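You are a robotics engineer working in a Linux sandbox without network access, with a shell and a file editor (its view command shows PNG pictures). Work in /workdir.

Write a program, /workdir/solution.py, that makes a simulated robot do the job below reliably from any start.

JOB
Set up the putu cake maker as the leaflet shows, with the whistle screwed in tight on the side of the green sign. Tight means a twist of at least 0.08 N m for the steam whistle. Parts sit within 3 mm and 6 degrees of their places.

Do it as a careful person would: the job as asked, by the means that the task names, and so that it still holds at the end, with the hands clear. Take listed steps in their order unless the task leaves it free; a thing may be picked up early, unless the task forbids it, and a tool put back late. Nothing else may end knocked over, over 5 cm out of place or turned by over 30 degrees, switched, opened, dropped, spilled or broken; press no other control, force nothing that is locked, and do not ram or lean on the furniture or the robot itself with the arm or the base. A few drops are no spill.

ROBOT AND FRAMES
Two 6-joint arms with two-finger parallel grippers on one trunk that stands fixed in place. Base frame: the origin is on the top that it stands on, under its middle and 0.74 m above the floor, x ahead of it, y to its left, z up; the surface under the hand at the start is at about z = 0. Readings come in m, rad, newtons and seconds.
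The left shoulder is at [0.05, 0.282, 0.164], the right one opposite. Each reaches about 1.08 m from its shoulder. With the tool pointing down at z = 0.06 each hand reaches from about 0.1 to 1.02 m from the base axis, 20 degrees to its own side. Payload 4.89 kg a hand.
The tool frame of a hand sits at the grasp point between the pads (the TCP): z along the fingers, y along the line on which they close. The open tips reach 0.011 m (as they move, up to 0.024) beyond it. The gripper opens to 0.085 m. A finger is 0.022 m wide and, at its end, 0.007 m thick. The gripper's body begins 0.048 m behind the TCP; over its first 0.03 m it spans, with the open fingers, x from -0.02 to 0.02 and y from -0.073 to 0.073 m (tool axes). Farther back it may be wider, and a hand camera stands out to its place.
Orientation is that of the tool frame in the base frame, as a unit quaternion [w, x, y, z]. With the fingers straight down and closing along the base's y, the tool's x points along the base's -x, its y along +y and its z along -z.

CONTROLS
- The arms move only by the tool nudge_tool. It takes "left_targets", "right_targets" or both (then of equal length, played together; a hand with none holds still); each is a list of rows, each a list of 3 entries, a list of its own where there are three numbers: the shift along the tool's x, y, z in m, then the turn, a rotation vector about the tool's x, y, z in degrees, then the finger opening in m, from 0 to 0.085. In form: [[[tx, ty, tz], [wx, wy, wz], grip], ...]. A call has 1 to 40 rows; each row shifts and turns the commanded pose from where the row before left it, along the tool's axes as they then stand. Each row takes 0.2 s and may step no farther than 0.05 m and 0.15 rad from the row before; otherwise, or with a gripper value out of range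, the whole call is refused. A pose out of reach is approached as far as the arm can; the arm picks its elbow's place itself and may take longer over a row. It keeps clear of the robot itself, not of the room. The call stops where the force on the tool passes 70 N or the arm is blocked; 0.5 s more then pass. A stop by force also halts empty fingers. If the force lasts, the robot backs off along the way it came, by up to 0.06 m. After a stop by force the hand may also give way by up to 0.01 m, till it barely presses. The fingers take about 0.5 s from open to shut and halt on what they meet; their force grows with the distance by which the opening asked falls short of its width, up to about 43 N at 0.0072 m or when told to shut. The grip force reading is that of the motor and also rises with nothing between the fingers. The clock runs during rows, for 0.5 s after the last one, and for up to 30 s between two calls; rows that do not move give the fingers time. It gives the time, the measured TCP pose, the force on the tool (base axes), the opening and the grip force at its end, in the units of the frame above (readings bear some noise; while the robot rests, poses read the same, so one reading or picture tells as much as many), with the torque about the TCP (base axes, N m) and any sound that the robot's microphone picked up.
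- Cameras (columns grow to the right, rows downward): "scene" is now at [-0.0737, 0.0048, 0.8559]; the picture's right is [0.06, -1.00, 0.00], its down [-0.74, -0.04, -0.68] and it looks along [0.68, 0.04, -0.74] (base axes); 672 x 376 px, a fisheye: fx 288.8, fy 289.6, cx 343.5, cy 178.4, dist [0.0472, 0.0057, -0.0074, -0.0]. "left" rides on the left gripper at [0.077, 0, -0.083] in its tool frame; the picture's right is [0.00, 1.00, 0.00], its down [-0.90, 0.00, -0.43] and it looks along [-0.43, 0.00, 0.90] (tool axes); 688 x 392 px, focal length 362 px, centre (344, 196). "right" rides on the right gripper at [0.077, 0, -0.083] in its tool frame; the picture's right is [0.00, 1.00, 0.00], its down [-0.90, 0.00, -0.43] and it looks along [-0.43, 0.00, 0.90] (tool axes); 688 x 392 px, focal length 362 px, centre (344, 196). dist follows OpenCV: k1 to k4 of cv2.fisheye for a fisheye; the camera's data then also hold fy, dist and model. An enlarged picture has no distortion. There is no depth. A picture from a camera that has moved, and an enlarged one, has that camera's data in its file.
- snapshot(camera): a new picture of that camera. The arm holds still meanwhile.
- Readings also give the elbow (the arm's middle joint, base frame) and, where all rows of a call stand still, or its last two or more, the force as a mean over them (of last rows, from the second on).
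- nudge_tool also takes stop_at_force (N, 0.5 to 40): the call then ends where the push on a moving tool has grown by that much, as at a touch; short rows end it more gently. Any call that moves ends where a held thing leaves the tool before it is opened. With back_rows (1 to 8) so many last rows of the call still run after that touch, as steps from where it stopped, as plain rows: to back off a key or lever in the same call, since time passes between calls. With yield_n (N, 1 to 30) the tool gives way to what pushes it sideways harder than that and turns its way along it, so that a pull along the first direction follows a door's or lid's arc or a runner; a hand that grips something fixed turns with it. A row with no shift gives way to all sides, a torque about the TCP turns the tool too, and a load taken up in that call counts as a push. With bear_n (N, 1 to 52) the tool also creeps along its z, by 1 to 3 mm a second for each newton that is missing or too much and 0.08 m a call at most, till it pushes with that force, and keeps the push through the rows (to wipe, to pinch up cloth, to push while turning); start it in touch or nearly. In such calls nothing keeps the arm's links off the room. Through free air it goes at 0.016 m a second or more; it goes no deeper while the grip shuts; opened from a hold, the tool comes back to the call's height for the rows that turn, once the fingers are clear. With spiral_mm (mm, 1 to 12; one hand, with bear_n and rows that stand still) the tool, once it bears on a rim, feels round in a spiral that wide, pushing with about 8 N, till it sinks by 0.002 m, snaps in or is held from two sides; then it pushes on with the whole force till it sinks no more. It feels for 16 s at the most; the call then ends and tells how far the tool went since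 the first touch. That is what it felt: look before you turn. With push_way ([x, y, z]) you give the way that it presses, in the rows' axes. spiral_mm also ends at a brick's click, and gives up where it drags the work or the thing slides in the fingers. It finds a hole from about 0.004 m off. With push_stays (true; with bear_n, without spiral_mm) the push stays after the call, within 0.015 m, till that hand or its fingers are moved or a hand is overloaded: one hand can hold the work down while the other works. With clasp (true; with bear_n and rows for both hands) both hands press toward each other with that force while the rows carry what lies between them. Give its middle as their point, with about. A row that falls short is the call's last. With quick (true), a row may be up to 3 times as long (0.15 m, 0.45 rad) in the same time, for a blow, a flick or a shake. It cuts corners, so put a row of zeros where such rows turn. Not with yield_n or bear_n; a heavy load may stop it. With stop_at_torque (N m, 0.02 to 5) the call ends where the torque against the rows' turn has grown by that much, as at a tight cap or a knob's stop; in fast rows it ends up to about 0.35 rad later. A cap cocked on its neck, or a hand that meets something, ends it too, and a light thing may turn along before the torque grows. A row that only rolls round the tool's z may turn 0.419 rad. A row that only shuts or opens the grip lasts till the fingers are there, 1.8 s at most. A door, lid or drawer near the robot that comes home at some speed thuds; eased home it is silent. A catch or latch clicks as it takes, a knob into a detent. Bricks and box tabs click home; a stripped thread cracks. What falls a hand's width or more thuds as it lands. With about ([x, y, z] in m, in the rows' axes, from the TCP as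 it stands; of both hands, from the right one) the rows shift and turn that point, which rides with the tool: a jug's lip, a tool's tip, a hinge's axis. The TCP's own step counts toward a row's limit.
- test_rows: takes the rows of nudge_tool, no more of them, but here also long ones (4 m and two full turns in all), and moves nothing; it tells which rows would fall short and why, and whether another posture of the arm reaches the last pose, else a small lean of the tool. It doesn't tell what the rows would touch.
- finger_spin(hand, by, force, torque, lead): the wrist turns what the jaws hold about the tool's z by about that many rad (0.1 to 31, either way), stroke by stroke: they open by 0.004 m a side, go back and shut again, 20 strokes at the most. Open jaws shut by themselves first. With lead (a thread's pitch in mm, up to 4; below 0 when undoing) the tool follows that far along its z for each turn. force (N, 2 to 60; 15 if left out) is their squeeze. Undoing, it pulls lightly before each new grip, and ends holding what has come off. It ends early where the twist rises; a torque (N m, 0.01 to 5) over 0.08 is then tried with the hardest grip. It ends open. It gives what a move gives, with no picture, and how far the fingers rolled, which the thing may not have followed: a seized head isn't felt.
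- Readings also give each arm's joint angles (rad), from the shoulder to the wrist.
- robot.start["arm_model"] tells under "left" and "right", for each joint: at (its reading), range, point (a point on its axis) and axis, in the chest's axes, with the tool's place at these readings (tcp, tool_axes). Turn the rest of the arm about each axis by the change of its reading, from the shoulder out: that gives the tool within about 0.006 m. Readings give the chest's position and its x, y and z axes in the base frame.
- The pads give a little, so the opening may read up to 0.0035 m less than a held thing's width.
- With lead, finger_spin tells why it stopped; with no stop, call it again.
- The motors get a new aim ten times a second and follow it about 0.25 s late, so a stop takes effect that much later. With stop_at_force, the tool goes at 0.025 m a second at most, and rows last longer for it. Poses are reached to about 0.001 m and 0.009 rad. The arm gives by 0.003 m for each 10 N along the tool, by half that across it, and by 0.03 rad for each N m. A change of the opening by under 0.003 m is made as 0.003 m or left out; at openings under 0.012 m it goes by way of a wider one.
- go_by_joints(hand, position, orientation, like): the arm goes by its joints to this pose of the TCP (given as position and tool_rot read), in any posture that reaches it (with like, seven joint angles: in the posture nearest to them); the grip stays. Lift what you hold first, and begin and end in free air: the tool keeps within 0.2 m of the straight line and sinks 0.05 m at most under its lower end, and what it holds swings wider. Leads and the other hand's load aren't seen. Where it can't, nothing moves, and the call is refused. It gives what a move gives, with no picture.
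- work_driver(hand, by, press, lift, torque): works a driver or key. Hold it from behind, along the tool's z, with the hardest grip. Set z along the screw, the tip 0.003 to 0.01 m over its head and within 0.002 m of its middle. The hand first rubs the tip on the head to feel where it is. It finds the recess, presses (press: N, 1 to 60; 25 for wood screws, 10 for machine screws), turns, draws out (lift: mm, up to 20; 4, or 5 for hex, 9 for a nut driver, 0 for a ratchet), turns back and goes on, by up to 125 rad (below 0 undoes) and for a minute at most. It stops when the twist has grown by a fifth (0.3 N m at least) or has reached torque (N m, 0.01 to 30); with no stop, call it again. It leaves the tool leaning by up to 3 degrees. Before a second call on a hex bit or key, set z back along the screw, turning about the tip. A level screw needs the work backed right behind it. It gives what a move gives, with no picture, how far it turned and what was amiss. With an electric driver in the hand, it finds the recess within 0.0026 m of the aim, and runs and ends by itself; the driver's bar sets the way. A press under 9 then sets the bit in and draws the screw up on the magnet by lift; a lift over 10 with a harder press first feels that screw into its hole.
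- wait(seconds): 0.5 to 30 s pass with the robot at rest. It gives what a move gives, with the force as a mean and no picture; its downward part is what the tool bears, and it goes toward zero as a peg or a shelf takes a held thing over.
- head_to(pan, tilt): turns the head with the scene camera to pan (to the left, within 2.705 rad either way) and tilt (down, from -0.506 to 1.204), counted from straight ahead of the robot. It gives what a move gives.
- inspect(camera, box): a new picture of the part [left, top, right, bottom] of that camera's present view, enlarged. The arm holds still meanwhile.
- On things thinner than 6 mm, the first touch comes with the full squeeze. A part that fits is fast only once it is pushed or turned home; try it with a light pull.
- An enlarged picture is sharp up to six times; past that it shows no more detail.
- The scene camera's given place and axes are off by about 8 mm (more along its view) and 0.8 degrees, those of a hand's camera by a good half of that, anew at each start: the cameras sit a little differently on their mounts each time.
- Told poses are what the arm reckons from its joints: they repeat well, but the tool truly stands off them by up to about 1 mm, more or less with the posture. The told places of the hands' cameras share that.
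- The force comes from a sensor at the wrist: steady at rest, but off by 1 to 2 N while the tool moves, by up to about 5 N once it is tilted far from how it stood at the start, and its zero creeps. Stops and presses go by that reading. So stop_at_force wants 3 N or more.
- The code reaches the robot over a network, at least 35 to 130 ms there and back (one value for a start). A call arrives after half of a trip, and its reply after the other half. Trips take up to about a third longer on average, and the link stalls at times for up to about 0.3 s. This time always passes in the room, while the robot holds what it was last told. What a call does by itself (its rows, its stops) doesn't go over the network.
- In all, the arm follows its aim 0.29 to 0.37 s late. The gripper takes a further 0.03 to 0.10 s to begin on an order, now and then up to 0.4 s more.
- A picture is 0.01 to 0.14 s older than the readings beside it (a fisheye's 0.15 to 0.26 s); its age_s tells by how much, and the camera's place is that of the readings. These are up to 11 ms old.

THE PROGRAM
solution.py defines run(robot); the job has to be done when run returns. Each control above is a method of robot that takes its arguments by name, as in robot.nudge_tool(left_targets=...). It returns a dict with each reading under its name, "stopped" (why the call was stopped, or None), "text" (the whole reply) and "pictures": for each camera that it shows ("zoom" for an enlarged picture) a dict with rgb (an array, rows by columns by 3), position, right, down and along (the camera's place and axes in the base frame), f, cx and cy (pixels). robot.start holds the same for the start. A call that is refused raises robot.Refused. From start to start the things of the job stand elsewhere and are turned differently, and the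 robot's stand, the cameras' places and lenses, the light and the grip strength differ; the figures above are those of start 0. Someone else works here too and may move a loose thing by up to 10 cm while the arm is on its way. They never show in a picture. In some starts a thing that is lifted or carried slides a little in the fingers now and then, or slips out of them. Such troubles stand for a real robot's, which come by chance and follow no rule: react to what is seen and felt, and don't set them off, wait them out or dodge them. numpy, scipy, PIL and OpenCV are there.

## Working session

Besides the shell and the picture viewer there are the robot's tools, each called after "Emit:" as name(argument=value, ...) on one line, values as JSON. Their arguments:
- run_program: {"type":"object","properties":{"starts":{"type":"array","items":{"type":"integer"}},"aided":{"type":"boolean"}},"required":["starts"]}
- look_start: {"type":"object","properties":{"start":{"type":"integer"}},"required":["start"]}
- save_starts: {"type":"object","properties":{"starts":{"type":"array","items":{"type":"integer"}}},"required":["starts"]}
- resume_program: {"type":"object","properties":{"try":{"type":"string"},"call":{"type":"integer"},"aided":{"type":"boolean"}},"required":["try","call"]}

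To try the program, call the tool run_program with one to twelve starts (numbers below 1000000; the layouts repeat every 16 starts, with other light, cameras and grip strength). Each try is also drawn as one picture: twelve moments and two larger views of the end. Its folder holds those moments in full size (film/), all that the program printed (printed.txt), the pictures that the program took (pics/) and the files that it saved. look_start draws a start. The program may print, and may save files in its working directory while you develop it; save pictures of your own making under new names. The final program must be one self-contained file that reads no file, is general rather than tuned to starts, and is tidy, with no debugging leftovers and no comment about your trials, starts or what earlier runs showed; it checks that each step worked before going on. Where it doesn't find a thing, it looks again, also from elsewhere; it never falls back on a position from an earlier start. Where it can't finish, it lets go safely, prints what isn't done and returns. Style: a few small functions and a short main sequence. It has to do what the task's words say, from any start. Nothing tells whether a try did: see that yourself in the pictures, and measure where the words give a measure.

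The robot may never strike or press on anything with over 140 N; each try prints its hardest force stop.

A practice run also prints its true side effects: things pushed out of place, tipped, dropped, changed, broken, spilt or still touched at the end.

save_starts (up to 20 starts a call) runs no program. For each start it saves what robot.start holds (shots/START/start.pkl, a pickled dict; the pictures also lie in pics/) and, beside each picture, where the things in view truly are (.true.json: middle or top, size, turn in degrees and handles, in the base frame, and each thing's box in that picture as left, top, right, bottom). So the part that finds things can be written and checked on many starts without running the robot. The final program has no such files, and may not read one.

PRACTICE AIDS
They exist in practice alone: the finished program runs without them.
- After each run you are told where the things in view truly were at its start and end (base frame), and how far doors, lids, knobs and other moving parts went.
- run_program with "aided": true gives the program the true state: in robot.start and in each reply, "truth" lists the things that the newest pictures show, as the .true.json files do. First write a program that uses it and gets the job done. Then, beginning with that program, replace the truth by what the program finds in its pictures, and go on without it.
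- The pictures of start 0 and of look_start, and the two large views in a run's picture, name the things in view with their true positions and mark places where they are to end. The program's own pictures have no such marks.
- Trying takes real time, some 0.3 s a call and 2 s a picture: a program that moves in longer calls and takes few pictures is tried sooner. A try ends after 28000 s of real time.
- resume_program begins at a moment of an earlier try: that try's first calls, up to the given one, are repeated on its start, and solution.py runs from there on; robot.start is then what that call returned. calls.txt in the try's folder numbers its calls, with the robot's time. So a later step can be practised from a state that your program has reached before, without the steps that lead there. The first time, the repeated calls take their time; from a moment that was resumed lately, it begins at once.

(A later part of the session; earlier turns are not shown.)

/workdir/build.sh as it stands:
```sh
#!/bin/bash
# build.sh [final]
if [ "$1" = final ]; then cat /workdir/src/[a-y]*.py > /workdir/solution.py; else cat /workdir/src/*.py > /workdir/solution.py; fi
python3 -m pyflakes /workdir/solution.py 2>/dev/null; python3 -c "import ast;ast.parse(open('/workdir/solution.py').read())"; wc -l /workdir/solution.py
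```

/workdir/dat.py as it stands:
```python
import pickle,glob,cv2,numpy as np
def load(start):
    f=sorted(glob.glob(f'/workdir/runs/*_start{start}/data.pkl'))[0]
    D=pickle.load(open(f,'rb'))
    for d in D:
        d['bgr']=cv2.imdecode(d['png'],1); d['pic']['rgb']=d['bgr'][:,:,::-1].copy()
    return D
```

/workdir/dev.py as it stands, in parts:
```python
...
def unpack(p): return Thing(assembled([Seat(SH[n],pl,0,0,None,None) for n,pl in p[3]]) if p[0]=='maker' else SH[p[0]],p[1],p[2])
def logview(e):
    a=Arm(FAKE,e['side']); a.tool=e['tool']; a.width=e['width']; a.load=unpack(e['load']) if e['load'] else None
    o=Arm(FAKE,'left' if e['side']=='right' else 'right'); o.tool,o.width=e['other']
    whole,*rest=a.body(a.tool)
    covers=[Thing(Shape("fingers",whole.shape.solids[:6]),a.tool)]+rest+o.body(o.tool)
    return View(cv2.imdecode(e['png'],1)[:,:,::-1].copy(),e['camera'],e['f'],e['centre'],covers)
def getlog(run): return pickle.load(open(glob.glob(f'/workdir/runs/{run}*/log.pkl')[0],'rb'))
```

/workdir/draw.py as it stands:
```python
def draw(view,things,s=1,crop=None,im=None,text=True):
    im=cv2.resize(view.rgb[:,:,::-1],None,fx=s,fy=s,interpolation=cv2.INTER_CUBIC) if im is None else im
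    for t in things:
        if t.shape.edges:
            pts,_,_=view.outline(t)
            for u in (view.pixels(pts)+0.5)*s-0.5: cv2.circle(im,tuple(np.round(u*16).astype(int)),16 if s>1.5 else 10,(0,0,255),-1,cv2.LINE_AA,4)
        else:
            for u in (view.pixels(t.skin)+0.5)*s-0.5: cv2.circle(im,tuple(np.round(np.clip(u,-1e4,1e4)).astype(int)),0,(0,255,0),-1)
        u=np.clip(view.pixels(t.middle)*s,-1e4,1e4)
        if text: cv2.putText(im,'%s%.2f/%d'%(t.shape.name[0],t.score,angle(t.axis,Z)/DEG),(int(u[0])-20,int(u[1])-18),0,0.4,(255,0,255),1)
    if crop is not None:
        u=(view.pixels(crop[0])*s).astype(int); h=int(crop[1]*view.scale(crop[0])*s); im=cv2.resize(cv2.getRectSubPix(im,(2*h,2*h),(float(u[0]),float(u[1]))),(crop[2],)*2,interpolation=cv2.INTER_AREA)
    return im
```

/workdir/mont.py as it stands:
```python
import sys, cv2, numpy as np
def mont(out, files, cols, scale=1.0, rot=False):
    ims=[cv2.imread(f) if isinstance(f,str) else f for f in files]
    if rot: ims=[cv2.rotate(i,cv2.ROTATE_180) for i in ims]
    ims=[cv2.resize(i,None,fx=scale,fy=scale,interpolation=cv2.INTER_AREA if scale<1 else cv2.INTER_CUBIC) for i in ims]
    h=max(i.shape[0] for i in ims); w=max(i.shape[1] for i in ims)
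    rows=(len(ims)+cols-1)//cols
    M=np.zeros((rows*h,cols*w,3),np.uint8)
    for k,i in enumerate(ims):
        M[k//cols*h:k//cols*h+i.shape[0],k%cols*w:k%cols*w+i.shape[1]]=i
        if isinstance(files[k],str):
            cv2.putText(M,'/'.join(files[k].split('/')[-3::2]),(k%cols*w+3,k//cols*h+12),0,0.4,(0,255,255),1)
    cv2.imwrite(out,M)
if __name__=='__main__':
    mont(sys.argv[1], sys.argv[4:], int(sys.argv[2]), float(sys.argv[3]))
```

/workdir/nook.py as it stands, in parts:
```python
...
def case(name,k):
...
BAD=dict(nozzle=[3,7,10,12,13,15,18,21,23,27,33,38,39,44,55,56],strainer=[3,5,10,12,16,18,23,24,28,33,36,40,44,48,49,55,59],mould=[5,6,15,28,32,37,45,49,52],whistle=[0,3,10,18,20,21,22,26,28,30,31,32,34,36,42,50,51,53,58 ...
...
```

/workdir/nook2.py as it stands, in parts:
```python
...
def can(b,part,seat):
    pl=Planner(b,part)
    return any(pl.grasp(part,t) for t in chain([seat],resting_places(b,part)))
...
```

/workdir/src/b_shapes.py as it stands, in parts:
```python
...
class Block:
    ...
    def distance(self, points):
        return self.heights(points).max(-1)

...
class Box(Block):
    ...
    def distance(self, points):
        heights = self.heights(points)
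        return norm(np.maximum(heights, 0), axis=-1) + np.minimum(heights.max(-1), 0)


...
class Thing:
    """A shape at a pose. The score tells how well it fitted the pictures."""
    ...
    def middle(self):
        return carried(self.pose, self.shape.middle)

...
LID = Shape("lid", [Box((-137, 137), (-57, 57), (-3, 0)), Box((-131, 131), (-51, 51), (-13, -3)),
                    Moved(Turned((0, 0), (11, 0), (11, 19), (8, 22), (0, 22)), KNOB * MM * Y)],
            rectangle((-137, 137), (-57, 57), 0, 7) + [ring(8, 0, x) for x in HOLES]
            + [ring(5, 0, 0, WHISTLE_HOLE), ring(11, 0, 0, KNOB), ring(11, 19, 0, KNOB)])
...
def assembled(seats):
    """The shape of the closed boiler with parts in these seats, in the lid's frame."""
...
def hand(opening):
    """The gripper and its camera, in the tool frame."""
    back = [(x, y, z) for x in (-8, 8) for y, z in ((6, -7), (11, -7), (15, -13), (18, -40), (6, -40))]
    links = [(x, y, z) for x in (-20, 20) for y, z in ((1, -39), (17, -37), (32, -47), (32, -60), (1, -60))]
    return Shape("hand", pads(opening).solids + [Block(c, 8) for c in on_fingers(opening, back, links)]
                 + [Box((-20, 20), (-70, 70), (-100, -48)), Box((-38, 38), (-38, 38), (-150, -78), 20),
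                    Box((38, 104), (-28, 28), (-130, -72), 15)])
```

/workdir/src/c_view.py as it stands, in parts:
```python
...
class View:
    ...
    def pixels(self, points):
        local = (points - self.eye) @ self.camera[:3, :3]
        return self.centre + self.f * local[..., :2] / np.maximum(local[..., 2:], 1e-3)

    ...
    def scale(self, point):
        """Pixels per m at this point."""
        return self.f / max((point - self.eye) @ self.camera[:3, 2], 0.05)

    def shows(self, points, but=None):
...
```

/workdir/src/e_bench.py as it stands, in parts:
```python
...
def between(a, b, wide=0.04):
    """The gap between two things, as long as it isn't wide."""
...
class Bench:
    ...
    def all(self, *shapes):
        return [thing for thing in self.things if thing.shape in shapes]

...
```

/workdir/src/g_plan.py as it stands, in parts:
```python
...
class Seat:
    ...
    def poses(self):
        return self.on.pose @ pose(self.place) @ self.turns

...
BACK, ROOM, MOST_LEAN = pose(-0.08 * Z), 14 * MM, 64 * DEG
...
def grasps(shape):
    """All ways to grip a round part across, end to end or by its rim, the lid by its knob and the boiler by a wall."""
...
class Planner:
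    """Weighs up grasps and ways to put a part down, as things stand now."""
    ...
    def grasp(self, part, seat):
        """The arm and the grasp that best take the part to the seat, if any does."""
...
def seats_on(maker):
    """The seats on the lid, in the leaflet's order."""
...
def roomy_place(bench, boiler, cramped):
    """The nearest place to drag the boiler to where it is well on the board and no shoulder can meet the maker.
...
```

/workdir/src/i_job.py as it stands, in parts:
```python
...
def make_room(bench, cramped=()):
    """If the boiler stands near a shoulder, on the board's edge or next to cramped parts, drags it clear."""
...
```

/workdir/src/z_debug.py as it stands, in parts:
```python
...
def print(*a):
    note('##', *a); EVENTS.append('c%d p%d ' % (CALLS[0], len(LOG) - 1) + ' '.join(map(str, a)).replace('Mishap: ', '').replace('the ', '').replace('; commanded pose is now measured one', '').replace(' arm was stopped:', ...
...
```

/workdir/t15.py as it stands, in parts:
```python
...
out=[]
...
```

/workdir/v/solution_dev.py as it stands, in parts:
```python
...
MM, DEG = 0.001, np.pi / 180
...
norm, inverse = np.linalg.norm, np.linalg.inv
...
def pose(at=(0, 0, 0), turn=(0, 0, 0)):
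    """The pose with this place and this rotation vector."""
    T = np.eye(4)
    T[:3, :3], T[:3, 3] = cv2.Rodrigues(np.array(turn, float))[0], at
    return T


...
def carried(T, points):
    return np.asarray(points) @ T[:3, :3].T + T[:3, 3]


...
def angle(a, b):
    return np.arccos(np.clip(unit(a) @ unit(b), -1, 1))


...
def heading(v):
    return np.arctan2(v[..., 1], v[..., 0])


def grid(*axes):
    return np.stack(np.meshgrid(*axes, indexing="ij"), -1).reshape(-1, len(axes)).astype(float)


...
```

```bash
cd /workdir && cat src/i_job.py src/y_run.py src/z_debug.py
```

```text
# ---------------------------------------------------------------- the job

def candidates(bench, seat):
    """The loose parts for this seat, with those on the maker first. Looks for more if there are none."""
    for side, spot in product((Z, ASLANT), [seat.poses[0][:3, 3], *SPOTS]):
        if parts := bench.all(seat.shape):
            return sorted(parts, key=lambda part: (-min(part.score, FOUND), bench.maker.distance(part.middle) > 0.04,
                                                   part.axis[2] < 0.9, norm(seat.offset(part))))
        with suppress(Trouble):
            scan(bench, spot, side)
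    raise Defeat(f"a {seat.shape.name} is nowhere in sight")


def fetch(bench, seat):
    """Picks up a part for the seat, or else a neighbour that is in the fingers' way. Returns the arm."""
    for part in (parts := candidates(bench, seat)):
        if arm := grip(bench, part, seat):
            return lift(bench, arm, part)
        view = bench.picture(bench.face(part.middle, 0.25), part.middle, 2 * part.shape.radius + 0.07)
        if not recheck(bench, view, part) and part.shape in PARTS:
            bench.things.remove(part)
    for other in bench.all(*PARTS):
        if other not in parts and any(between(other, part) < 0.02 for part in bench.all(seat.shape)):
            if arm := grip(bench, other, next(resting_places(bench, other))):
                return lift(bench, arm, other)
    make_room(bench, [part for part in bench.all(seat.shape)
                      if part.middle[2] < 0.06 and bench.maker.distance(part.middle) < 0.09][:1])
    raise Trouble(f"there was no way to grip a {seat.shape.name}")


def set_down(bench, arm):
    """Puts the load on a free place of the board."""
    if not any(put(bench, arm, rest) for rest in resting_places(bench, arm.held)):
        raise Trouble(f"there is no place for the {arm.load.shape.name}")


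def seated(bench, seat):
    """The part that sits in the seat already. It is looked for if one was left there or may have fallen in."""
    there = [part for part in bench.all(seat.shape) if norm(seat.offset(part)) < 0.025]
    if not there and seat.shape in PARTS and (bench.mishaps or not bench.all(seat.shape)):
        there = [Thing(seat.shape, seat.poses[0])]
        bench.things += there
    for part in there:
        if sits(bench, bench.face(part.middle, 0.25, ASLANT), part, seat):
            return part
        if part.shape in PARTS and not part.credible:
            bench.things.remove(part)
    return None


def bring(bench, seat):
    """Brings a part to the seat, by way of the board if need be, and sees that it sits there. Returns the part."""
    if seat.shape is LID and all(norm(seat.offset(lid)) > 0.1 for lid in bench.all(LID)):
        measure(bench, seat.on)
    for _ in range(6):
        arm = bench.holder() or fetch(bench, seat)
        if arm.load.shape is seat.shape and (part := put(bench, arm, seat)):
            if sits(bench, arm, part, seat):
                return part
            raise Trouble(f"the {seat.shape.name} doesn't sit")
        set_down(bench, arm)
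    raise Trouble(f"no arm gets the {seat.shape.name} to its place")


def fill(bench, seat):
    """Fits a part in the seat. From then on it counts as a piece of the maker."""
    part = seated(bench, seat)
    blocked = any(norm(seat.offset(other)) < 0.025 for other in bench.all(seat.shape))
    if bench.holder() and (blocked or bench.mishaps % 3 == 2):
        set_down(bench, bench.holder())
    part = part or bring(bench, seat)
    if seat.shape is WHISTLE:
        screw_in(bench, part, seat)
    if seat.shape is LID:
        bench.maker.pose = part.pose
    bench.things.remove(part)
    bench.set_filled(bench.filled + [seat] * (seat.shape is not LID))


def fill_all(bench, seats):
    """Fills the seats in their order, and again if a mishap has emptied one."""
    for _ in range(2 * len(seats)):
        persist(bench, lambda _: fill(bench, next(seat for seat in seats if seat not in bench.filled)))
        if len(bench.filled) == len(seats):
            return
    raise Defeat("the parts don't stay in their seats")


def make_room(bench, cramped=()):
    """If the boiler stands near a shoulder, on the board's edge or next to cramped parts, drags it clear."""
    maker, seat = bench.maker, roomy_place(bench, bench.maker, cramped)
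    if norm(seat.poses[0][:2, 3] - maker.pose[:2, 3]) > 7 * MM and (arm := grip(bench, maker, seat)):
        hold = inverse(arm.tool) @ maker.pose
        stopped = arm.feel(seat.poses[0] @ inverse(hold), 0.008, 20)
        maker.pose = arm.tool @ hold
        let_go(arm, arm.width + ROOM)
        if stopped:
            raise Trouble("the boiler doesn't slide")
        if maker.shape is BOILER:
            measure(bench, maker)


def recover(bench):
    """Frees the arm that was at work and looks where things are now."""
    arm = max(bench.arms, key=lambda arm: apart(arm.tool, arm.home)[0])
    spot = carried(arm.tool, 0.05 * Z) * [1, 1, 0]
    arm.move(shifted(arm.tool, 0.04 * Z), 0.015)
    if arm.load and arm.width < max(arm.grip - 5 * MM, arm.grip / 2):
        bench.things += [Thing(LID, pose(spot + 0.024 * Z))] * (arm.load.shape is LID)
        arm.load = None
    arm.set_fingers(0 if arm.load else OPEN)
    if bench.maker:
        look_again(bench, spot)


def persist(bench, step, *arguments):
    """Takes a step, and after each mishap looks round and takes it again."""
    bench.dead_ends = []
    for bench.mishaps in range(8):
        try:
            return step(bench, *arguments)
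        except bench.troubles as trouble:
            print(f"Mishap: {(reason := trouble)}.")
            with suppress(*bench.troubles):
                recover(bench)
    raise Defeat(reason)


def get_ready(bench):
    """Raises the arms and calibrates their cameras, against another background if need be."""
    for arm in bench.arms:
        arm.move(shifted(arm.tool, (arm.home[2, 3] - 0.08 - arm.tool[2, 3]) * Z))
    for arm in bench.arms:
        bench.travel(arm, arm.home)
        arm.move(arm.home @ pose(turn=0.3 * np.sin(2 * bench.mishaps) * Z))
        arm.calibrate(0.6 - 0.04 * bench.mishaps)


def set_up(bench):
    with suppress(Defeat):
        persist(bench, make_room)
    persist(bench, turn_to_sign)
    persist(bench, fill, Seat(LID, 3 * MM * Z, 10 * MM, 4.5 * MM, bench.maker, spins(1)))
    seats = seats_on(bench.maker)
    fill_all(bench, seats)
    for seat in seats[-4:]:
        bench.set_filled([other for other in seats if other is not seat])
        fill_all(bench, seats)


def withdraw(bench, arm):
    """Empties the hand, on a free place or else on what lies below it, and parks the arm."""
    with suppress(*bench.troubles):
        if arm.load:
            set_down(bench, arm)
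    with suppress(*bench.troubles):
        if arm.load:
            arm.feel(shifted(arm.tool, -arm.tool[2, 3] * Z), 0.025, 4)
            let_go(arm, arm.grip + ROOM)
        bench.park(arm)


def undone(bench):
    """The names of the parts that aren't in their places."""
    names = [LID.name] * (not bench.maker or bench.maker.shape is BOILER)
    for shape, count in zip(PARTS, (1, 4, 4, 4)):
        names += [shape.name] * (count - sum(seat.shape is shape for seat in bench.filled))
    return names


def run(robot):
    bench = Bench(robot)
    try:
        persist(bench, get_ready)
        persist(bench, survey)
        set_up(bench)
        print("The putu cake maker is set up.")
    except Exception as reason:
        print(f"Not done, since {reason}. Still to be fitted: {', '.join(undone(bench))}.")
    for arm in sorted(bench.arms, key=lambda arm: not arm.load):
        withdraw(bench, arm)


# ================================================================ development only
import pickle, time, builtins, traceback
T0 = time.time(); LOG = []; CALLS = [0]; TRUTH = [None]; SPY = [None]; TXT = []; EVENTS = []
def note(*a):
    TXT.append('c%d t%.0f p%d ' % (CALLS[0], SPY[0].t if SPY[0] else 0, len(LOG) - 1) + ' '.join(str(x) for x in a))
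def print(*a):
    note('##', *a); EVENTS.append('c%d p%d ' % (CALLS[0], len(LOG) - 1) + ' '.join(map(str, a)).replace('Mishap: ', '').replace('the ', '').replace('; commanded pose is now measured one', '').replace(' arm was stopped:', '').replace('stopped in ', ''))
def show(t):
    return "%s %s tilt %.0f yaw %.1f score %.2f" % (t.shape.name, (t.middle * 1e3).round(1), angle(t.axis, Z) / DEG, heading(t.pose[:3, 0]) / DEG, t.score)
def vs_truth(t):
    c = [u for u in TRUTH[0] or [] if t.shape.name.replace('maker', 'lid') in u['name'] and 'leaflet' not in u['name']]
    if not c: return ''
    m = carried(t.pose, LID.middle) if t.shape.name == 'maker' else t.middle
    u = min(c, key=lambda u: norm(m - u['centre']))
    return 'err %s (true tilt %d)' % (((m - u['centre']) * 1e3).round(1), u['tilt'])
def pack(t):
    return (t.shape.name, t.pose, t.score) + (([(s.shape.name, s.place) for s in BENCH[0].filled],) if t.shape.name == 'maker' else ())
BENCH = [None]
_picture = Bench.picture
def picture(self, arm, about=None, size=None):
    BENCH[0] = self
    v = _picture(self, arm, about, size)
    o = self.other(arm)
    LOG.append(dict(png=cv2.imencode('.png', np.uint8(np.clip(v.rgb[:, :, ::-1] + 0.5, 0, 255)))[1], camera=v.camera, f=v.f, centre=v.centre, side=arm.side, tool=arm.tool, width=arm.width,
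                    load=pack(arm.load) if arm.load else None, other=(o.tool, o.width), about=about, size=size, things=[pack(t) for t in self.things], fits=[], call=CALLS[0], truth=TRUTH[0]))
    return v
Bench.picture = picture
def wrap(name, after=None, before=None):
    f = globals()[name]
    def g(*a, **k):
        s = before(*a, **k) if before else None
        try:
            r = f(*a, **k)
        except Trouble as e:
            note(name, 'raised', e); raise
        if after: after(r, s, *a, **k)
        return r
    globals()[name] = g
def fitted(t):
    if LOG: LOG[-1]['fits'].append(pack(t))
wrap('identify', lambda r, s, view, place, *a: (fitted(r), note('identify', (place * 1e3).round(), '->', show(r), vs_truth(r))))
wrap('find_again', before=lambda bench, view, thing: note('find again', thing.shape.name))
def wrapm(name):
    f = getattr(Arm, name)
    def g(arm, *a, **k):
        T = arm.tool; r = f(arm, *a, **k)
        if arm.load or r: note('  ', name, 'went', ((arm.tool - T)[:3, 3] * 1e3).round(1), 'short of goal', ((arm.tool - a[0])[:3, 3] * 1e3).round(1) if name == 'feel' else SPY[0].text, SPY[0].force)
        return r
    setattr(Arm, name, g)
wrapm('feel'); wrapm('wiggle')
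wrap('find_large', lambda r, s, *a: (fitted(r), note('large', show(r), vs_truth(r))))
wrap('recheck', lambda r, s, bench, view, thing, *a: (fitted(thing), note('recheck', r, show(thing), 'moved', ((thing.pose - s)[:3, 3] * 1e3).round(1), '%.1f deg' % (apart(thing.pose, s)[1] / DEG), vs_truth(thing))), lambda bench, view, thing, *a: thing.pose)
def after_load(r, s, arm, view):
    t = arm.burden(arm.tool, 0, arm.load)[1]; t.score = rated([view], t).score; fitted(t)
    note('load', show(t), 'slid', ((carried(arm.load.pose, t.shape.middle) - carried(s, t.shape.middle)) * 1e3).round(1), '%.1f deg' % (angle(arm.load.axis, s[:3, 2]) / DEG), vs_truth(t))
wrap('check_load', after_load, lambda arm, view: arm.load.pose.copy())
wrap('reach_for', lambda r, s, bench, part, choose: note('no grasp') if not r[0] else note('reached', r[0].side, 'lean %.0f' % (angle(r[0].tool[:3, 2], -Z) / DEG), 'grasp', (r[1].pose[:3, 3] * 1e3).round(1), 'slant %.0f' % (angle(r[1].pose[:3, 2], -Z) / DEG), 'w', r[1].width))
wrap('lift', lambda _, s, bench, r, part: note('took', r.load.shape.name, 'grip %.1f -> %.1f' % (r.grip * 1e3, r.width * 1e3)))
wrap('put', lambda r, s, bench, arm, seat: note('put', seat.shape.name, 'REST' if not seat.depth else '', (seat.place * 1e3).round(), None if r is None else ((r.pose - seat.poses[0])[:3, 3] * 1e3).round(1)))
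wrap('sits', lambda r, s, bench, arm, part, seat: note('sits', r, ((part.middle - carried(seat.poses[0], part.shape.middle)) * 1e3).round(1), '%.1f deg' % (angle(part.axis, seat.on.axis) / DEG)))
wrap('scan', lambda r, s, bench, spot, *a: note('scanned', (spot * 1e3).round(), ''.join(sorted(t.shape.name[0] for t in bench.all(*PARTS)))))
wrap('survey', lambda r, s, bench: [note('   ', show(t)) for t in bench.things])
wrap('sight', lambda r, s, bench, views, *a: (fitted(t := rated([v.among(bench.without(bench.maker)) for v in views], bench.maker)), note('sight', show(t), 'moved', ((t.pose - s)[:3, 3] * 1e3).round(1), '%.1f deg' % (apart(t.pose, s)[1] / DEG), vs_truth(t))), lambda bench, *a: bench.maker.pose)
_cal = Arm.calibrate
def _cal2(arm, least):
    _cal(arm, least); note('calibrated', arm.side, arm.gains.round(2))
Arm.calibrate = _cal2
wrap('fill', before=lambda bench, seat: note('======== fill', seat.shape.name))
DROPS, MAXDROPS, SEED, MAXEVENTS, MAXTIME = {}, 3, 0, 10, 3000
class Spy:
    def __init__(s, robot): s.r = robot; s.start = robot.start; s.Refused = robot.Refused; s.t = 0; SPY[0] = s; s.drops = 0; s.rng = np.random.default_rng(int(robot.start['pictures']['scene']['rgb'].sum()) + SEED)
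    def __getattr__(s, name):
        def call(**k):
            if len(EVENTS) > MAXEVENTS + s.drops or time.time() - T0 > MAXTIME: raise RuntimeError('dev limit')
            dropped = False
            key = 'left_targets' if 'left_targets' in k else 'right_targets'
            if name == 'nudge_tool' and len(k) == 1 and BENCH[0] and (a := BENCH[0].holder()) and a.side in key and len(k[key]) > 8 and s.drops < MAXDROPS and s.rng.random() < DROPS.get(a.load.shape.name, 0):
                n = int(s.rng.integers(0, 5)); s.drops += 1; dropped = True
                k = {key: k[key][:n] + [[k[key][n][0], k[key][n][1], a.grip + 0.012]] + [[[0, 0, 0], [0, 0, 0], a.grip + 0.012]] * 2 + [[[0, 0, 0], [0, 0, 0], 0]] * 2}
            r = getattr(s.r, name)(**k)
            if dropped: r = dict(r, stopped='TESTDROP ' + a.load.shape.name)
            CALLS[0] += 1; s.t = r.get('t', s.t); TRUTH[0] = r.get('truth')
            if name == 'test_rows' and 'every row is in reach' not in r['text']: note('  test_rows:', r['text'][:300])
            side = k.get('hand') or ('left' if 'left_targets' in k else 'right')
            s.force = r.get(side + '_ft_force'); s.text = ' '.join(l for l in r['text'].split('\n') if not l.startswith(('left_', 'right_', 'chest', 'head', 't:')))[:260]
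            if r.get('stopped') and 'as much as was asked' not in r['stopped']: note('  ', name, 'stopped:', r['stopped'], r[side + '_ft_force'], r[side + '_ft_torque'])
            if name == 'finger_spin': note('  spin', s.text, r[side + '_position'], r[side + '_grip_width'])
            for key in r:
                if 'sound' in key and r[key]: print(key, r[key])
            return r
        return call
_run = run
def run(robot):
    t0 = time.time(); c0 = time.process_time(); spy = Spy(robot)
    try:
        _run(spy)
    except Exception:
        builtins.print(traceback.format_exc()[-500:] if 'dev limit' not in traceback.format_exc()[-30:] else 'DEV LIMIT')
    finally:
        builtins.print('; '.join(EVENTS)[:900])
        builtins.print('real %.0f s, cpu %.0f s, sim %.0f s, calls %d, pictures %d' % (time.time() - t0, time.process_time() - c0, spy.t, CALLS[0], len(LOG)))
        pickle.dump(LOG, open('log.pkl', 'wb')); open('log.txt', 'w').write('\n'.join(TXT) + '\n')
```

```bash
cd /workdir && cp solution.py old/solution_ctx10b.py && awk 'length>120{print FILENAME": "FNR}' src/[a-y]*.py; cat kin.py; cat nook.py; cat nook2.py; cat dev.py
```

```text
# kinematics-only dry run of the planner on true layouts:  kin.py layout...
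import sys
from t2 import *
import dev
G=dev.__dict__
class Kin:
    Refused=RuntimeError
    def __init__(s,start):
        s.start=pickle.load(open(f'/workdir/shots/{start}/start.pkl','rb')); s.r=dict(s.start); s.t=0; s.bench=None; s.calls=0
    def test_rows(s,**k): return {'text':'every row is in reach'}
    def finger_spin(s,**k): return dict(s.r,stopped='torque asked for')
    def nudge_tool(s,**k):
        s.calls+=1
        for side in ('left','right'):
            rows=k.get(side+'_targets')
            if not rows: continue
            w,*xyz=s.r[side+'_tool_rot']; T=pose(s.r[side+'_position'],Rotation.from_quat([*xyz,w]).as_rotvec())
            for a,b,g in rows:
                assert norm(a)<=0.05 and norm(b)*DEG<=0.15,(a,b)
                T=T@pose(a,np.array(b)*DEG); s.t+=0.2
            x,y,z,w=Rotation.from_matrix(T[:3,:3]).as_quat()
            s.r[side+'_position']=T[:3,3]; s.r[side+'_tool_rot']=[w,x,y,z]; s.r[side+'_grip_width']=g if g>0 else s.gw
            s.t+=0.5
        return dict(s.r,stopped='touch' if k.get('stop_at_force')==4 else None)
def world(s):
    rng=np.random.default_rng(s); out=[]
    for t in truth(s):
        th=truthpose(t)
        if th is None: continue
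        if t['tilt']>2:
            if th.shape in PARTS: th.pose=turned(th.pose,level(rng.uniform(0,7))*t['tilt']*DEG,th.middle)
            else:
                c=[turned(th.pose,sg*th.pose[:3,1]*t['tilt']*DEG,th.middle) for sg in (1,-1)]
                th.pose=min(c,key=lambda P:P[0,2]*(-1 if th.shape is LID else 1))
        out.append(th)
    if not any(t.shape is BOARD for t in out): out.append(Thing(BOARD,pose((0.35,-0.128,0),-np.pi/2*Z)))
    if not any(t.shape is LEAFLET for t in out): out.append(Thing(LEAFLET,pose((0.635,0.11,0),-np.pi/2*Z)))
    for sh,n in ((WHISTLE,1),(MOULD,4),(NOZZLE,4),(STRAINER,4)):
        for i in range(n-sum(t.shape is sh for t in out)): out.append(Thing(sh,pose((0.31,-0.44,0.019) if sh is WHISTLE else (0.3+.08*i,-0.52 if sh is MOULD else 0.33,0.012))))
    return out
def dry(s):
    r=Kin(s); b=Bench(r); WHY[0]=0
    for arm in b.arms:
        arm.move(shifted(arm.tool,(arm.home[2,3]-0.08-arm.tool[2,3])*Z))
    for arm in b.arms: b.park(arm)
    b.things=world(s); b.maker,=b.all(BOILER)
    G['recheck']=lambda *a,**k: True; G['check_load']=lambda *a: None; G['scan']=G['turn_to_sign']=G['measure']=G['sight']=G['look_again']=lambda *a: None; b.picture=lambda *a: None
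    def rf(bench,part,choose):
        arm,g=_rf(bench,part,choose)
        if not arm: return arm,g
        r.gw=g.width
        out.append('%s%s(%d/%d)'%(part.shape.name[0],arm.side[0].upper(),angle(part.axis,Z)/DEG,angle(arm.tool[:3,2],-Z)/DEG)); return arm,g
    def lg(arm,o): out.append('>%d'%(angle(arm.tool[:3,2],-Z)/DEG)); _lg(arm,o)
    def pt(bench,arm,seat):
        if not seat.depth: out.append('REST')
        return _pt(bench,arm,seat)
    G['reach_for']=rf; G['let_go']=lg; G['put']=pt; out=[]; t0=time.time(); G['print']=lambda *a: out.append('['+a[0][8:]+']') if out[-1][1:-1]!=a[0][8:] else None
    G['sits']=lambda bench,arm,part,seat: norm(seat.offset(part))<.01 and (part.score>0 or len(bench.filled)==12 or arm.width<.07)
    try:
        set_up(b)
        for arm in b.arms: b.park(arm)
    except (Trouble,Defeat) as e: out.append('\n   FAILED: %s'%e)
    print(s,' '.join(out).replace(' >','>'),'cpu %.0f sim %.0f'%(time.time()-t0,r.t),flush=True)
    return b
def why(b,arm,goal):
    other=b.other(arm); obs=b.things+other.body(other.tool); op=max(arm.width,arm.opening)
    def worst(T):
        links,roll=arm.posture(T)
        if links is None or abs(roll)>2.95: return 'reach/roll %.2f'%roll
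        bur=arm.burden(T,op,arm.load)
        c=[((t.distance(links.centres)-links.radii).min()*5-.03,'link%d-'%(t.distance(links.centres)-links.radii).argmin()+t.shape.name) for t in obs+[MAST]+bur[1:]]+[(between(a,o),a.shape.name+'-'+o.shape.name) for a in bur for o in obs+[MAST,TABLE]]
        g,n=min(c); return '%s %.1f'%(n,g*1e3)
    gap=partial(clearance,arm,obs,op,arm.load)
    s='\n  from %s %s to %s %s'%(arm.stance(arm.tool).round(2),worst(arm.tool),arm.stance(goal).round(2),worst(goal))
    for route in list(b.routes(arm,goal))[1:10:2]:
        s+='\n    '+' | '.join(worst(min(arm.glide(*leg),key=gap)) for leg in route)
    return s
_tr=Bench.travel; WHY=[0]
def tr(b,arm,goal):
    try: _tr(b,arm,goal)
    except Trouble as e:
        if WHY[0]<1 and 'clear way' in str(e) and arm.side in str(e): WHY[0]+=1; print(why(b,arm,goal))
        raise
Bench.travel=tr
_rf,_lg,_pt=reach_for,let_go,put
if __name__=='__main__':
    for s in map(int,sys.argv[1:]): dry(s)
# share of fallen parts next to the maker / rack that have no grasp:  nook.py shape n
import sys
from dev import *
from multiprocessing import Pool
LOGS={r:getlog(r) for r in ('041_start215','041_start1039','041_start1077','041_start1052','041_start1054','041_start1059')}
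def scene(r):
    e=[e for e in LOGS[r] if any(p[0]=='maker' and len(p[3])==3 for p in e['things'])][0]
    return [unpack(p) for p in e['things']]
def case(name,k):
    rng=np.random.default_rng(k); r=list(LOGS)[k%len(LOGS)]; sh=SH[name]
    b=Bench(FAKE); b.things=scene(r); b.maker,=[t for t in b.things if t.shape.name=='maker']; board,=b.all(BOARD)
    b.maker.shape=assembled(seats_on(b.maker)[:{'whistle':0,'nozzle':3,'strainer':7,'mould':11}[name]])
    for a in b.arms: a.tool=a.home
    solid=b.on_board(None)+[MAST]
    while True:
        tilt=rng.choice({'nozzle':[61,61,61,180],'strainer':[105,105,180,0],'mould':[90],'whistle':[87]}[name])
        T=pose(turn=rng.uniform(0,7)*Z)@pose(turn=tilt*DEG*Y)@pose(-sh.middle)
        p=np.r_[rng.uniform(0.08,0.5),rng.uniform(-0.4,0.2),0]
        floor=12*MM if board.distance(p+6*MM*Z)<0 else 0
        T=shifted(T,p+(floor-Thing(sh,T).skin[:,2].min())*Z); part=Thing(sh,T,0.6)
        if between(part,board)<-0.6*MM: continue
        g=[between(part,t) for t in solid]
        if 0<min(g)<8*MM and solid[int(np.argmin(g))%len(solid)].shape.name in ('maker','stands'): break
    b.things.append(part)
    seat=[s for s in seats_on(b.maker) if s.shape is sh][-1]
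    return b,part,seat,tilt,solid[int(np.argmin(g))].shape.name
def one(a):
    b,part,seat,tilt,near=case(*a); t0=time.time()
    pl=Planner(b,part)
    for n,target in enumerate(chain([seat],resting_places(b,part))):
        if r:=pl.grasp(part,target): return (a[1],tilt,near,n,round(r[1].width*1e3),round(time.time()-t0))
    return (a[1],tilt,near,None,b.maker.local(part.middle).round(3).tolist(),part.middle.round(3).tolist(),round(time.time()-t0))
BAD=dict(nozzle=[3,7,10,12,13,15,18,21,23,27,33,38,39,44,55,56],strainer=[3,5,10,12,16,18,23,24,28,33,36,40,44,48,49,55,59],mould=[5,6,15,28,32,37,45,49,52],whistle=[0,3,10,18,20,21,22,26,28,30,31,32,34,36,42,50,51,53,58,59])
if __name__=='__main__':
    for name in sys.argv[2:]:
        with Pool(2) as P: R=P.map(one,[(name,k) for k in (BAD[name] if sys.argv[1]=='bad' else range(int(sys.argv[1])))],1)
        bad=[r for r in R if r[3] is None]
        import collections
        print(name,len(bad),'of',len(R),'widths',dict(collections.Counter((r[4],r[3]>0) for r in R if r[3] is not None)),'max time',max(r[-1] for r in R))
        print('  ',' '.join('%d:%d%s(%d,%d|x%d)'%(r[0],r[1],r[2][0],r[4][0]*1e3,r[4][1]*1e3,r[5][0]*1e3) for r in bad))
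import sys
from nook import *
def can(b,part,seat):
    pl=Planner(b,part)
    return any(pl.grasp(part,t) for t in chain([seat],resting_places(b,part)))
def shoulders(b,T):
    sweeps=np.concatenate([arm.base+SHOULDER*spins(72)[:,:3,0] for arm in b.arms])
    return Thing(assembled(seats_on(b.maker)),T).distance(sweeps).min()
def one(a):
    b,part,seat,tilt,near=case(*a); m=b.maker; T0,P0=m.pose,part.pose
    if near!='maker' or can(b,part,seat): return None
    others=[t for t in b.on_board(part) if t is not m]+[MAST]+[t for arm in b.arms for t in arm.body(arm.home)]
    ways=spins(24)[:,:3,0]; out=max(ways,key=lambda w:m.distance(part.middle+0.01*w)); res=[]
    for name,sign in ('A',-1),('B',1):
        r='-'
        for length in 0.04,0.07:
            for w in sorted([w for w in ways if sign*w@out>0.4],key=lambda w:-sign*w@out):
                L=length/abs(w@out)
                mv=[Thing(m.shape,shifted(T0,f*L*w)) for f in (.33,.66,1)]+[Thing(part.shape,shifted(P0,f*length*out)) for f in (.5,1) if sign>0]
                if min(between(x,t) for x in mv for t in others)<3*MM: continue
                if sign<0 and shoulders(b,mv[2].pose)<min(0.088,shoulders(b,T0)): continue
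                if sign<0: m.pose=mv[2].pose
                else: part.pose=mv[-1].pose
                ok=can(b,part,seat); m.pose,part.pose=T0,P0
                r='%d/%d'%(length*1e3,angle(sign*w,out)/DEG) if ok else 'x'
                break
            if r not in '-x': break
        res.append(name+r)
    return '%s%d(%d,%d|x%d) %s'%(a[0][0],a[1],*(m.local(part.middle)[:2]*1e3),part.middle[0]*1e3,' '.join(res))
if __name__=='__main__':
    with Pool(2) as P: R=P.map(one,[(n,k) for n in BAD for k in BAD[n]],1)
    print('; '.join(r for r in R if r))
import glob,pickle,time
for _f in sorted(glob.glob('/workdir/src/[a-y]*.py')): exec(compile(open(_f).read(),_f,'exec'))
from dat import load
from mont import mont
exec(open('/workdir/draw.py').read())
MOUNT0=np.eye(4); _a=unit([-0.431,0,0.902]); MOUNT0[:3,:3]=np.c_[Y,np.cross(_a,Y),_a]; MOUNT0[:3,3]=[0.077,0,-0.083]
def told(p): return pose(p['position'],turn_of(np.c_[p['right'],p['down'],p['along']]))
BA=pickle.load(open('/workdir/ba.pkl','rb')); TM=pickle.load(open('/workdir/tm.pkl','rb'))
class Fake:
    Refused=RuntimeError
    def __init__(s,start): s.start=pickle.load(open(f'/workdir/shots/{start}/start.pkl','rb'))
FAKE=Fake(0)
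def dview(s,d):
    a=Arm(FAKE,d['side']); a.tool=told(d['pic'])@inverse(TM[s,d['side']]); a.width=d['w']; p=d['pic']
    covers=[Thing(Shape("fingers",a.body(a.tool)[0].shape.solids[:6]),a.tool)]+a.body(a.tool)[1:]
    return View(p['rgb'],a.tool@MOUNT0@BA[s,d['side']],p['f'],(p['cx']-.5,p['cy']-.5),covers)
def truthpose(t):
    if 'lid' in t['name']: return Thing(LID,pose(np.array(t['centre'])-[0,0,0.0045],Z*t['yaw']*DEG))
    if t['name']=='putu boiler': return Thing(BOILER,pose(np.array(t['centre'])+[0,0,0.0375],Z*t['yaw']*DEG))
    if 'board' in t['name']: return Thing(BOARD,pose(np.array(t['centre'])*[1,1,0],Z*t['yaw']*DEG))
    if 'leaflet' in t['name']: return Thing(LEAFLET,pose(np.array(t['centre'])*[1,1,0],Z*t['yaw']*DEG))
    for s in PARTS:
        if s.name in t['name']: return Thing(s,pose(np.array(t['centre'])-s.middle))
SH={s.name:s for s in (LID,BOILER,BOARD,LEAFLET)+PARTS}
def unpack(p): return Thing(assembled([Seat(SH[n],pl,0,0,None,None) for n,pl in p[3]]) if p[0]=='maker' else SH[p[0]],p[1],p[2])
def logview(e):
    a=Arm(FAKE,e['side']); a.tool=e['tool']; a.width=e['width']; a.load=unpack(e['load']) if e['load'] else None
    o=Arm(FAKE,'left' if e['side']=='right' else 'right'); o.tool,o.width=e['other']
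    whole,*rest=a.body(a.tool)
    covers=[Thing(Shape("fingers",whole.shape.solids[:6]),a.tool)]+rest+o.body(o.tool)
    return View(cv2.imdecode(e['png'],1)[:,:,::-1].copy(),e['camera'],e['f'],e['centre'],covers)
def getlog(run): return pickle.load(open(glob.glob(f'/workdir/runs/{run}*/log.pkl')[0],'rb'))
```

```bash
cd /workdir && export OMP_NUM_THREADS=1 && ./build.sh && cat > nook3.py <<'EOF'
# cramped parts: does make_room(cramped) give a knob grasp and a shift after which the part can be gripped?
import sys
from nook import *
from nook2 import can
def one(a):
    b,part,seat,tilt,near=case(*a); m=b.maker; t0=time.time()
    if can(b,part,seat): return None
    res=[]
    for rnd in range(3):
        cramped=[p for p in [part] if p.middle[2]<0.06 and m.distance(p.middle)<0.09]
        s=roomy_place(b,m,cramped); d=(s.poses[0]-m.pose)[:2,3]
        if norm(d)<7*MM: res.append('stay'); break
        g=Planner(b,m).grasp(m,s)
        if not g: res.append('nogrip%s'%(d*1e3).round()); break
        T=m.pose.copy(); T[:2,3]+=d; m.pose=T
        ok=can(b,part,seat); res.append('%d%s'%(norm(d)*1e3,'+' if ok else '-'))
        if ok: break
    return '%s%d%s %s'%(a[0][0],a[1],near[0],' '.join(res))
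if __name__=='__main__':
    with Pool(2) as P: R=P.map(one,[(n,k) for n in BAD for k in BAD[n]],1)
    print('; '.join(r for r in R if r))
EOF
time python nook3.py
```

```text
1720 /workdir/solution.pymultiprocessing.pool.RemoteTraceback: 
"""
Traceback (most recent call last):
  File "/workdir/nook3.py", line 13, in one
    g=Planner(b,m).grasp(m,s)
  File "/workdir/src/g_plan.py", line 112, in grasp
    tools = part.pose @ np.array([grasp.pose for grasp in choices])
            ~~~~~~~~~~^~~~~~~~~~~~~~~~~~~~~~~~~~~~~~~~~~~~~~~~~~~~~
ValueError: matmul: Input operand 1 has a mismatch in its core dimension 0, with gufunc signature (n?,k),(k,m?)->(n?,m?) (size 0 is different from 4)
"""

The above exception was the direct cause of the following exception:

Traceback (most recent call last):
  File "/workdir/nook3.py", line 20, in <module>
    with Pool(2) as P: R=P.map(one,[(n,k) for n in BAD for k in BAD[n]],1)
                         ~~~~~^^^^^^^^^^^^^^^^^^^^^^^^^^^^^^^^^^^^^^^^^^^^
ValueError: matmul: Input operand 1 has a mismatch in its core dimension 0, with gufunc signature (n?,k),(k,m?)->(n?,m?) (size 0 is different from 4)

real	4m4.663s
user	7m36.775s
sys	0m4.597s
```

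```bash
cd /workdir && export OMP_NUM_THREADS=1 && cat > t51.py <<'EOF'
from dev import *
m=Thing(LID,pose())
G=grasps(LID); print(len(G), sorted({round(g.cost,2) for g in G}))
for n in (0,1,4,8,10,12,13):
    sh=assembled(seats_on(m)[:n]); t0=time.time(); out={}
    for g in G:
        if g.cost>1.3: continue
        gap=min(between(Thing(hand(round(g.width+ROOM,3)),g.pose@pose(z*Z)),Thing(sh,pose())) for z in (0,-0.03))
        if gap>2*MM: out.setdefault(round(g.cost,2),[]).append((round(angle(g.pose[:3,2],-Z)/DEG),round(heading(g.pose[:3,1])/DEG)%180))
    print(n,{k:(len(v),sorted(set(v))[:8]) for k,v in out.items()},round(time.time()-t0,1))
EOF
python t51.py
```

```text
648 [0.0, 0.5, 1.2]
0 {0.0: (158, [(0, 0), (0, 15), (0, 30), (0, 45), (0, 60), (0, 75), (0, 90), (0, 105)]), 0.5: (202, [(0, 0), (0, 15), (0, 30), (0, 45), (0, 60), (0, 75), (0, 90), (0, 105)]), 1.2: (216, [(0, 0), (0, 15), (0, 30), (0, 45), (0, 60), (0, 75), (0, 90), (0, 105)])} 2.5
1 {0.0: (74, [(0, 0), (0, 15), (0, 30), (0, 150), (0, 165), (15, 0), (15, 15), (15, 30)]), 0.5: (106, [(0, 0), (0, 15), (0, 30), (0, 150), (0, 165), (15, 0), (15, 15), (15, 30)]), 1.2: (122, [(0, 0), (0, 15), (0, 30), (0, 45), (0, 135), (0, 150), (0, 165), (15, 0)])} 2.7
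4 {1.2: (4, [(15, 75), (15, 105)])} 3.4
8 {1.2: (4, [(15, 75), (15, 105)])} 4.1
10 {1.2: (3, [(15, 75), (15, 105)])} 4.5
12 {} 4.9
13 {} 5.1
```

```bash
cd /workdir && export OMP_NUM_THREADS=1 && cat draw.py | head -40; cat sl2.py; cat > t52.py <<'EOF'
from dev import *
out=[]
for r in ('041_start215','041_start1077'):
    L=getlog(r); n=0
    for i,e in enumerate(L):
        m=[unpack(p) for p in e['fits'] if p[0] in('boiler','maker')]
        if not m: continue
        m=m[-1]; v=logview(e); dz=-3 if m.shape.name=='maker' else 0
        for s in (-1,1):
            C=carried(m.pose,grid([135*s,153*s],[-25,25],[-26+dz,-14+dz])*MM)
            if v.shows(C).all() and v.scale(C[0])>1300 and n<3 and (n<1 or i>40+30*n):
                px=v.pixels(C); im=v.rgb.copy(); c=px.mean(0).astype(int); k=3
                x0,y0=max(c[0]-100,0),max(c[1]-100,0); im=im[y0:y0+200,x0:x0+200]; im=cv2.resize(im,None,fx=k,fy=k,interpolation=cv2.INTER_CUBIC)
                for p in px: cv2.circle(im,tuple(((p-[x0,y0]+.5)*k).astype(int).tolist()),3,(255,0,0),-1)
                f='v/hd_%s_%d.png'%(r,i); cv2.imwrite(f,im[:,:,::-1]); out.append(f); n+=1
print(out)
import os; os.system('python mont.py v/a.png 3 0.7 '+' '.join(out))
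EOF
python t52.py
```

```text
def draw(view,things,s=1,crop=None,im=None,text=True):
    im=cv2.resize(view.rgb[:,:,::-1],None,fx=s,fy=s,interpolation=cv2.INTER_CUBIC) if im is None else im
    for t in things:
        if t.shape.edges:
            pts,_,_=view.outline(t)
            for u in (view.pixels(pts)+0.5)*s-0.5: cv2.circle(im,tuple(np.round(u*16).astype(int)),16 if s>1.5 else 10,(0,0,255),-1,cv2.LINE_AA,4)
        else:
            for u in (view.pixels(t.skin)+0.5)*s-0.5: cv2.circle(im,tuple(np.round(np.clip(u,-1e4,1e4)).astype(int)),0,(0,255,0),-1)
        u=np.clip(view.pixels(t.middle)*s,-1e4,1e4)
        if text: cv2.putText(im,'%s%.2f/%d'%(t.shape.name[0],t.score,angle(t.axis,Z)/DEG),(int(u[0])-20,int(u[1])-18),0,0.4,(255,0,255),1)
    if crop is not None:
        u=(view.pixels(crop[0])*s).astype(int); h=int(crop[1]*view.scale(crop[0])*s); im=cv2.resize(cv2.getRectSubPix(im,(2*h,2*h),(float(u[0]),float(u[1]))),(crop[2],)*2,interpolation=cv2.INTER_AREA)
    return im
# sl2.py cols scale run:idx[n] ...   (n = no overlay)
import sys
from dev import *
ims=[]; cache={}
for a in sys.argv[3:]:
    run,i=a.split(':'); plain=i.endswith('n'); i=int(i.rstrip('n'))
    if run not in cache: cache[run]=getlog(run+'/../'+run) if False else pickle.load(open(f'runs/{run}/log.pkl','rb'))
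    e=cache[run][i]; v=logview(e); v.covers=v.covers[:1]
    im=draw(v,[] if plain else [unpack(p) for p in e['fits']],1); cv2.putText(im,'%s %d %s'%(run[4:],i,e['side']),(5,22),0,.7,(0,255,255),2); ims.append(im)
mont('v/a.png',ims,int(sys.argv[1]),float(sys.argv[2]))
['v/hd_041_start215_30.png', 'v/hd_041_start215_71.png', 'v/hd_041_start1077_23.png', 'v/hd_041_start1077_71.png']
```

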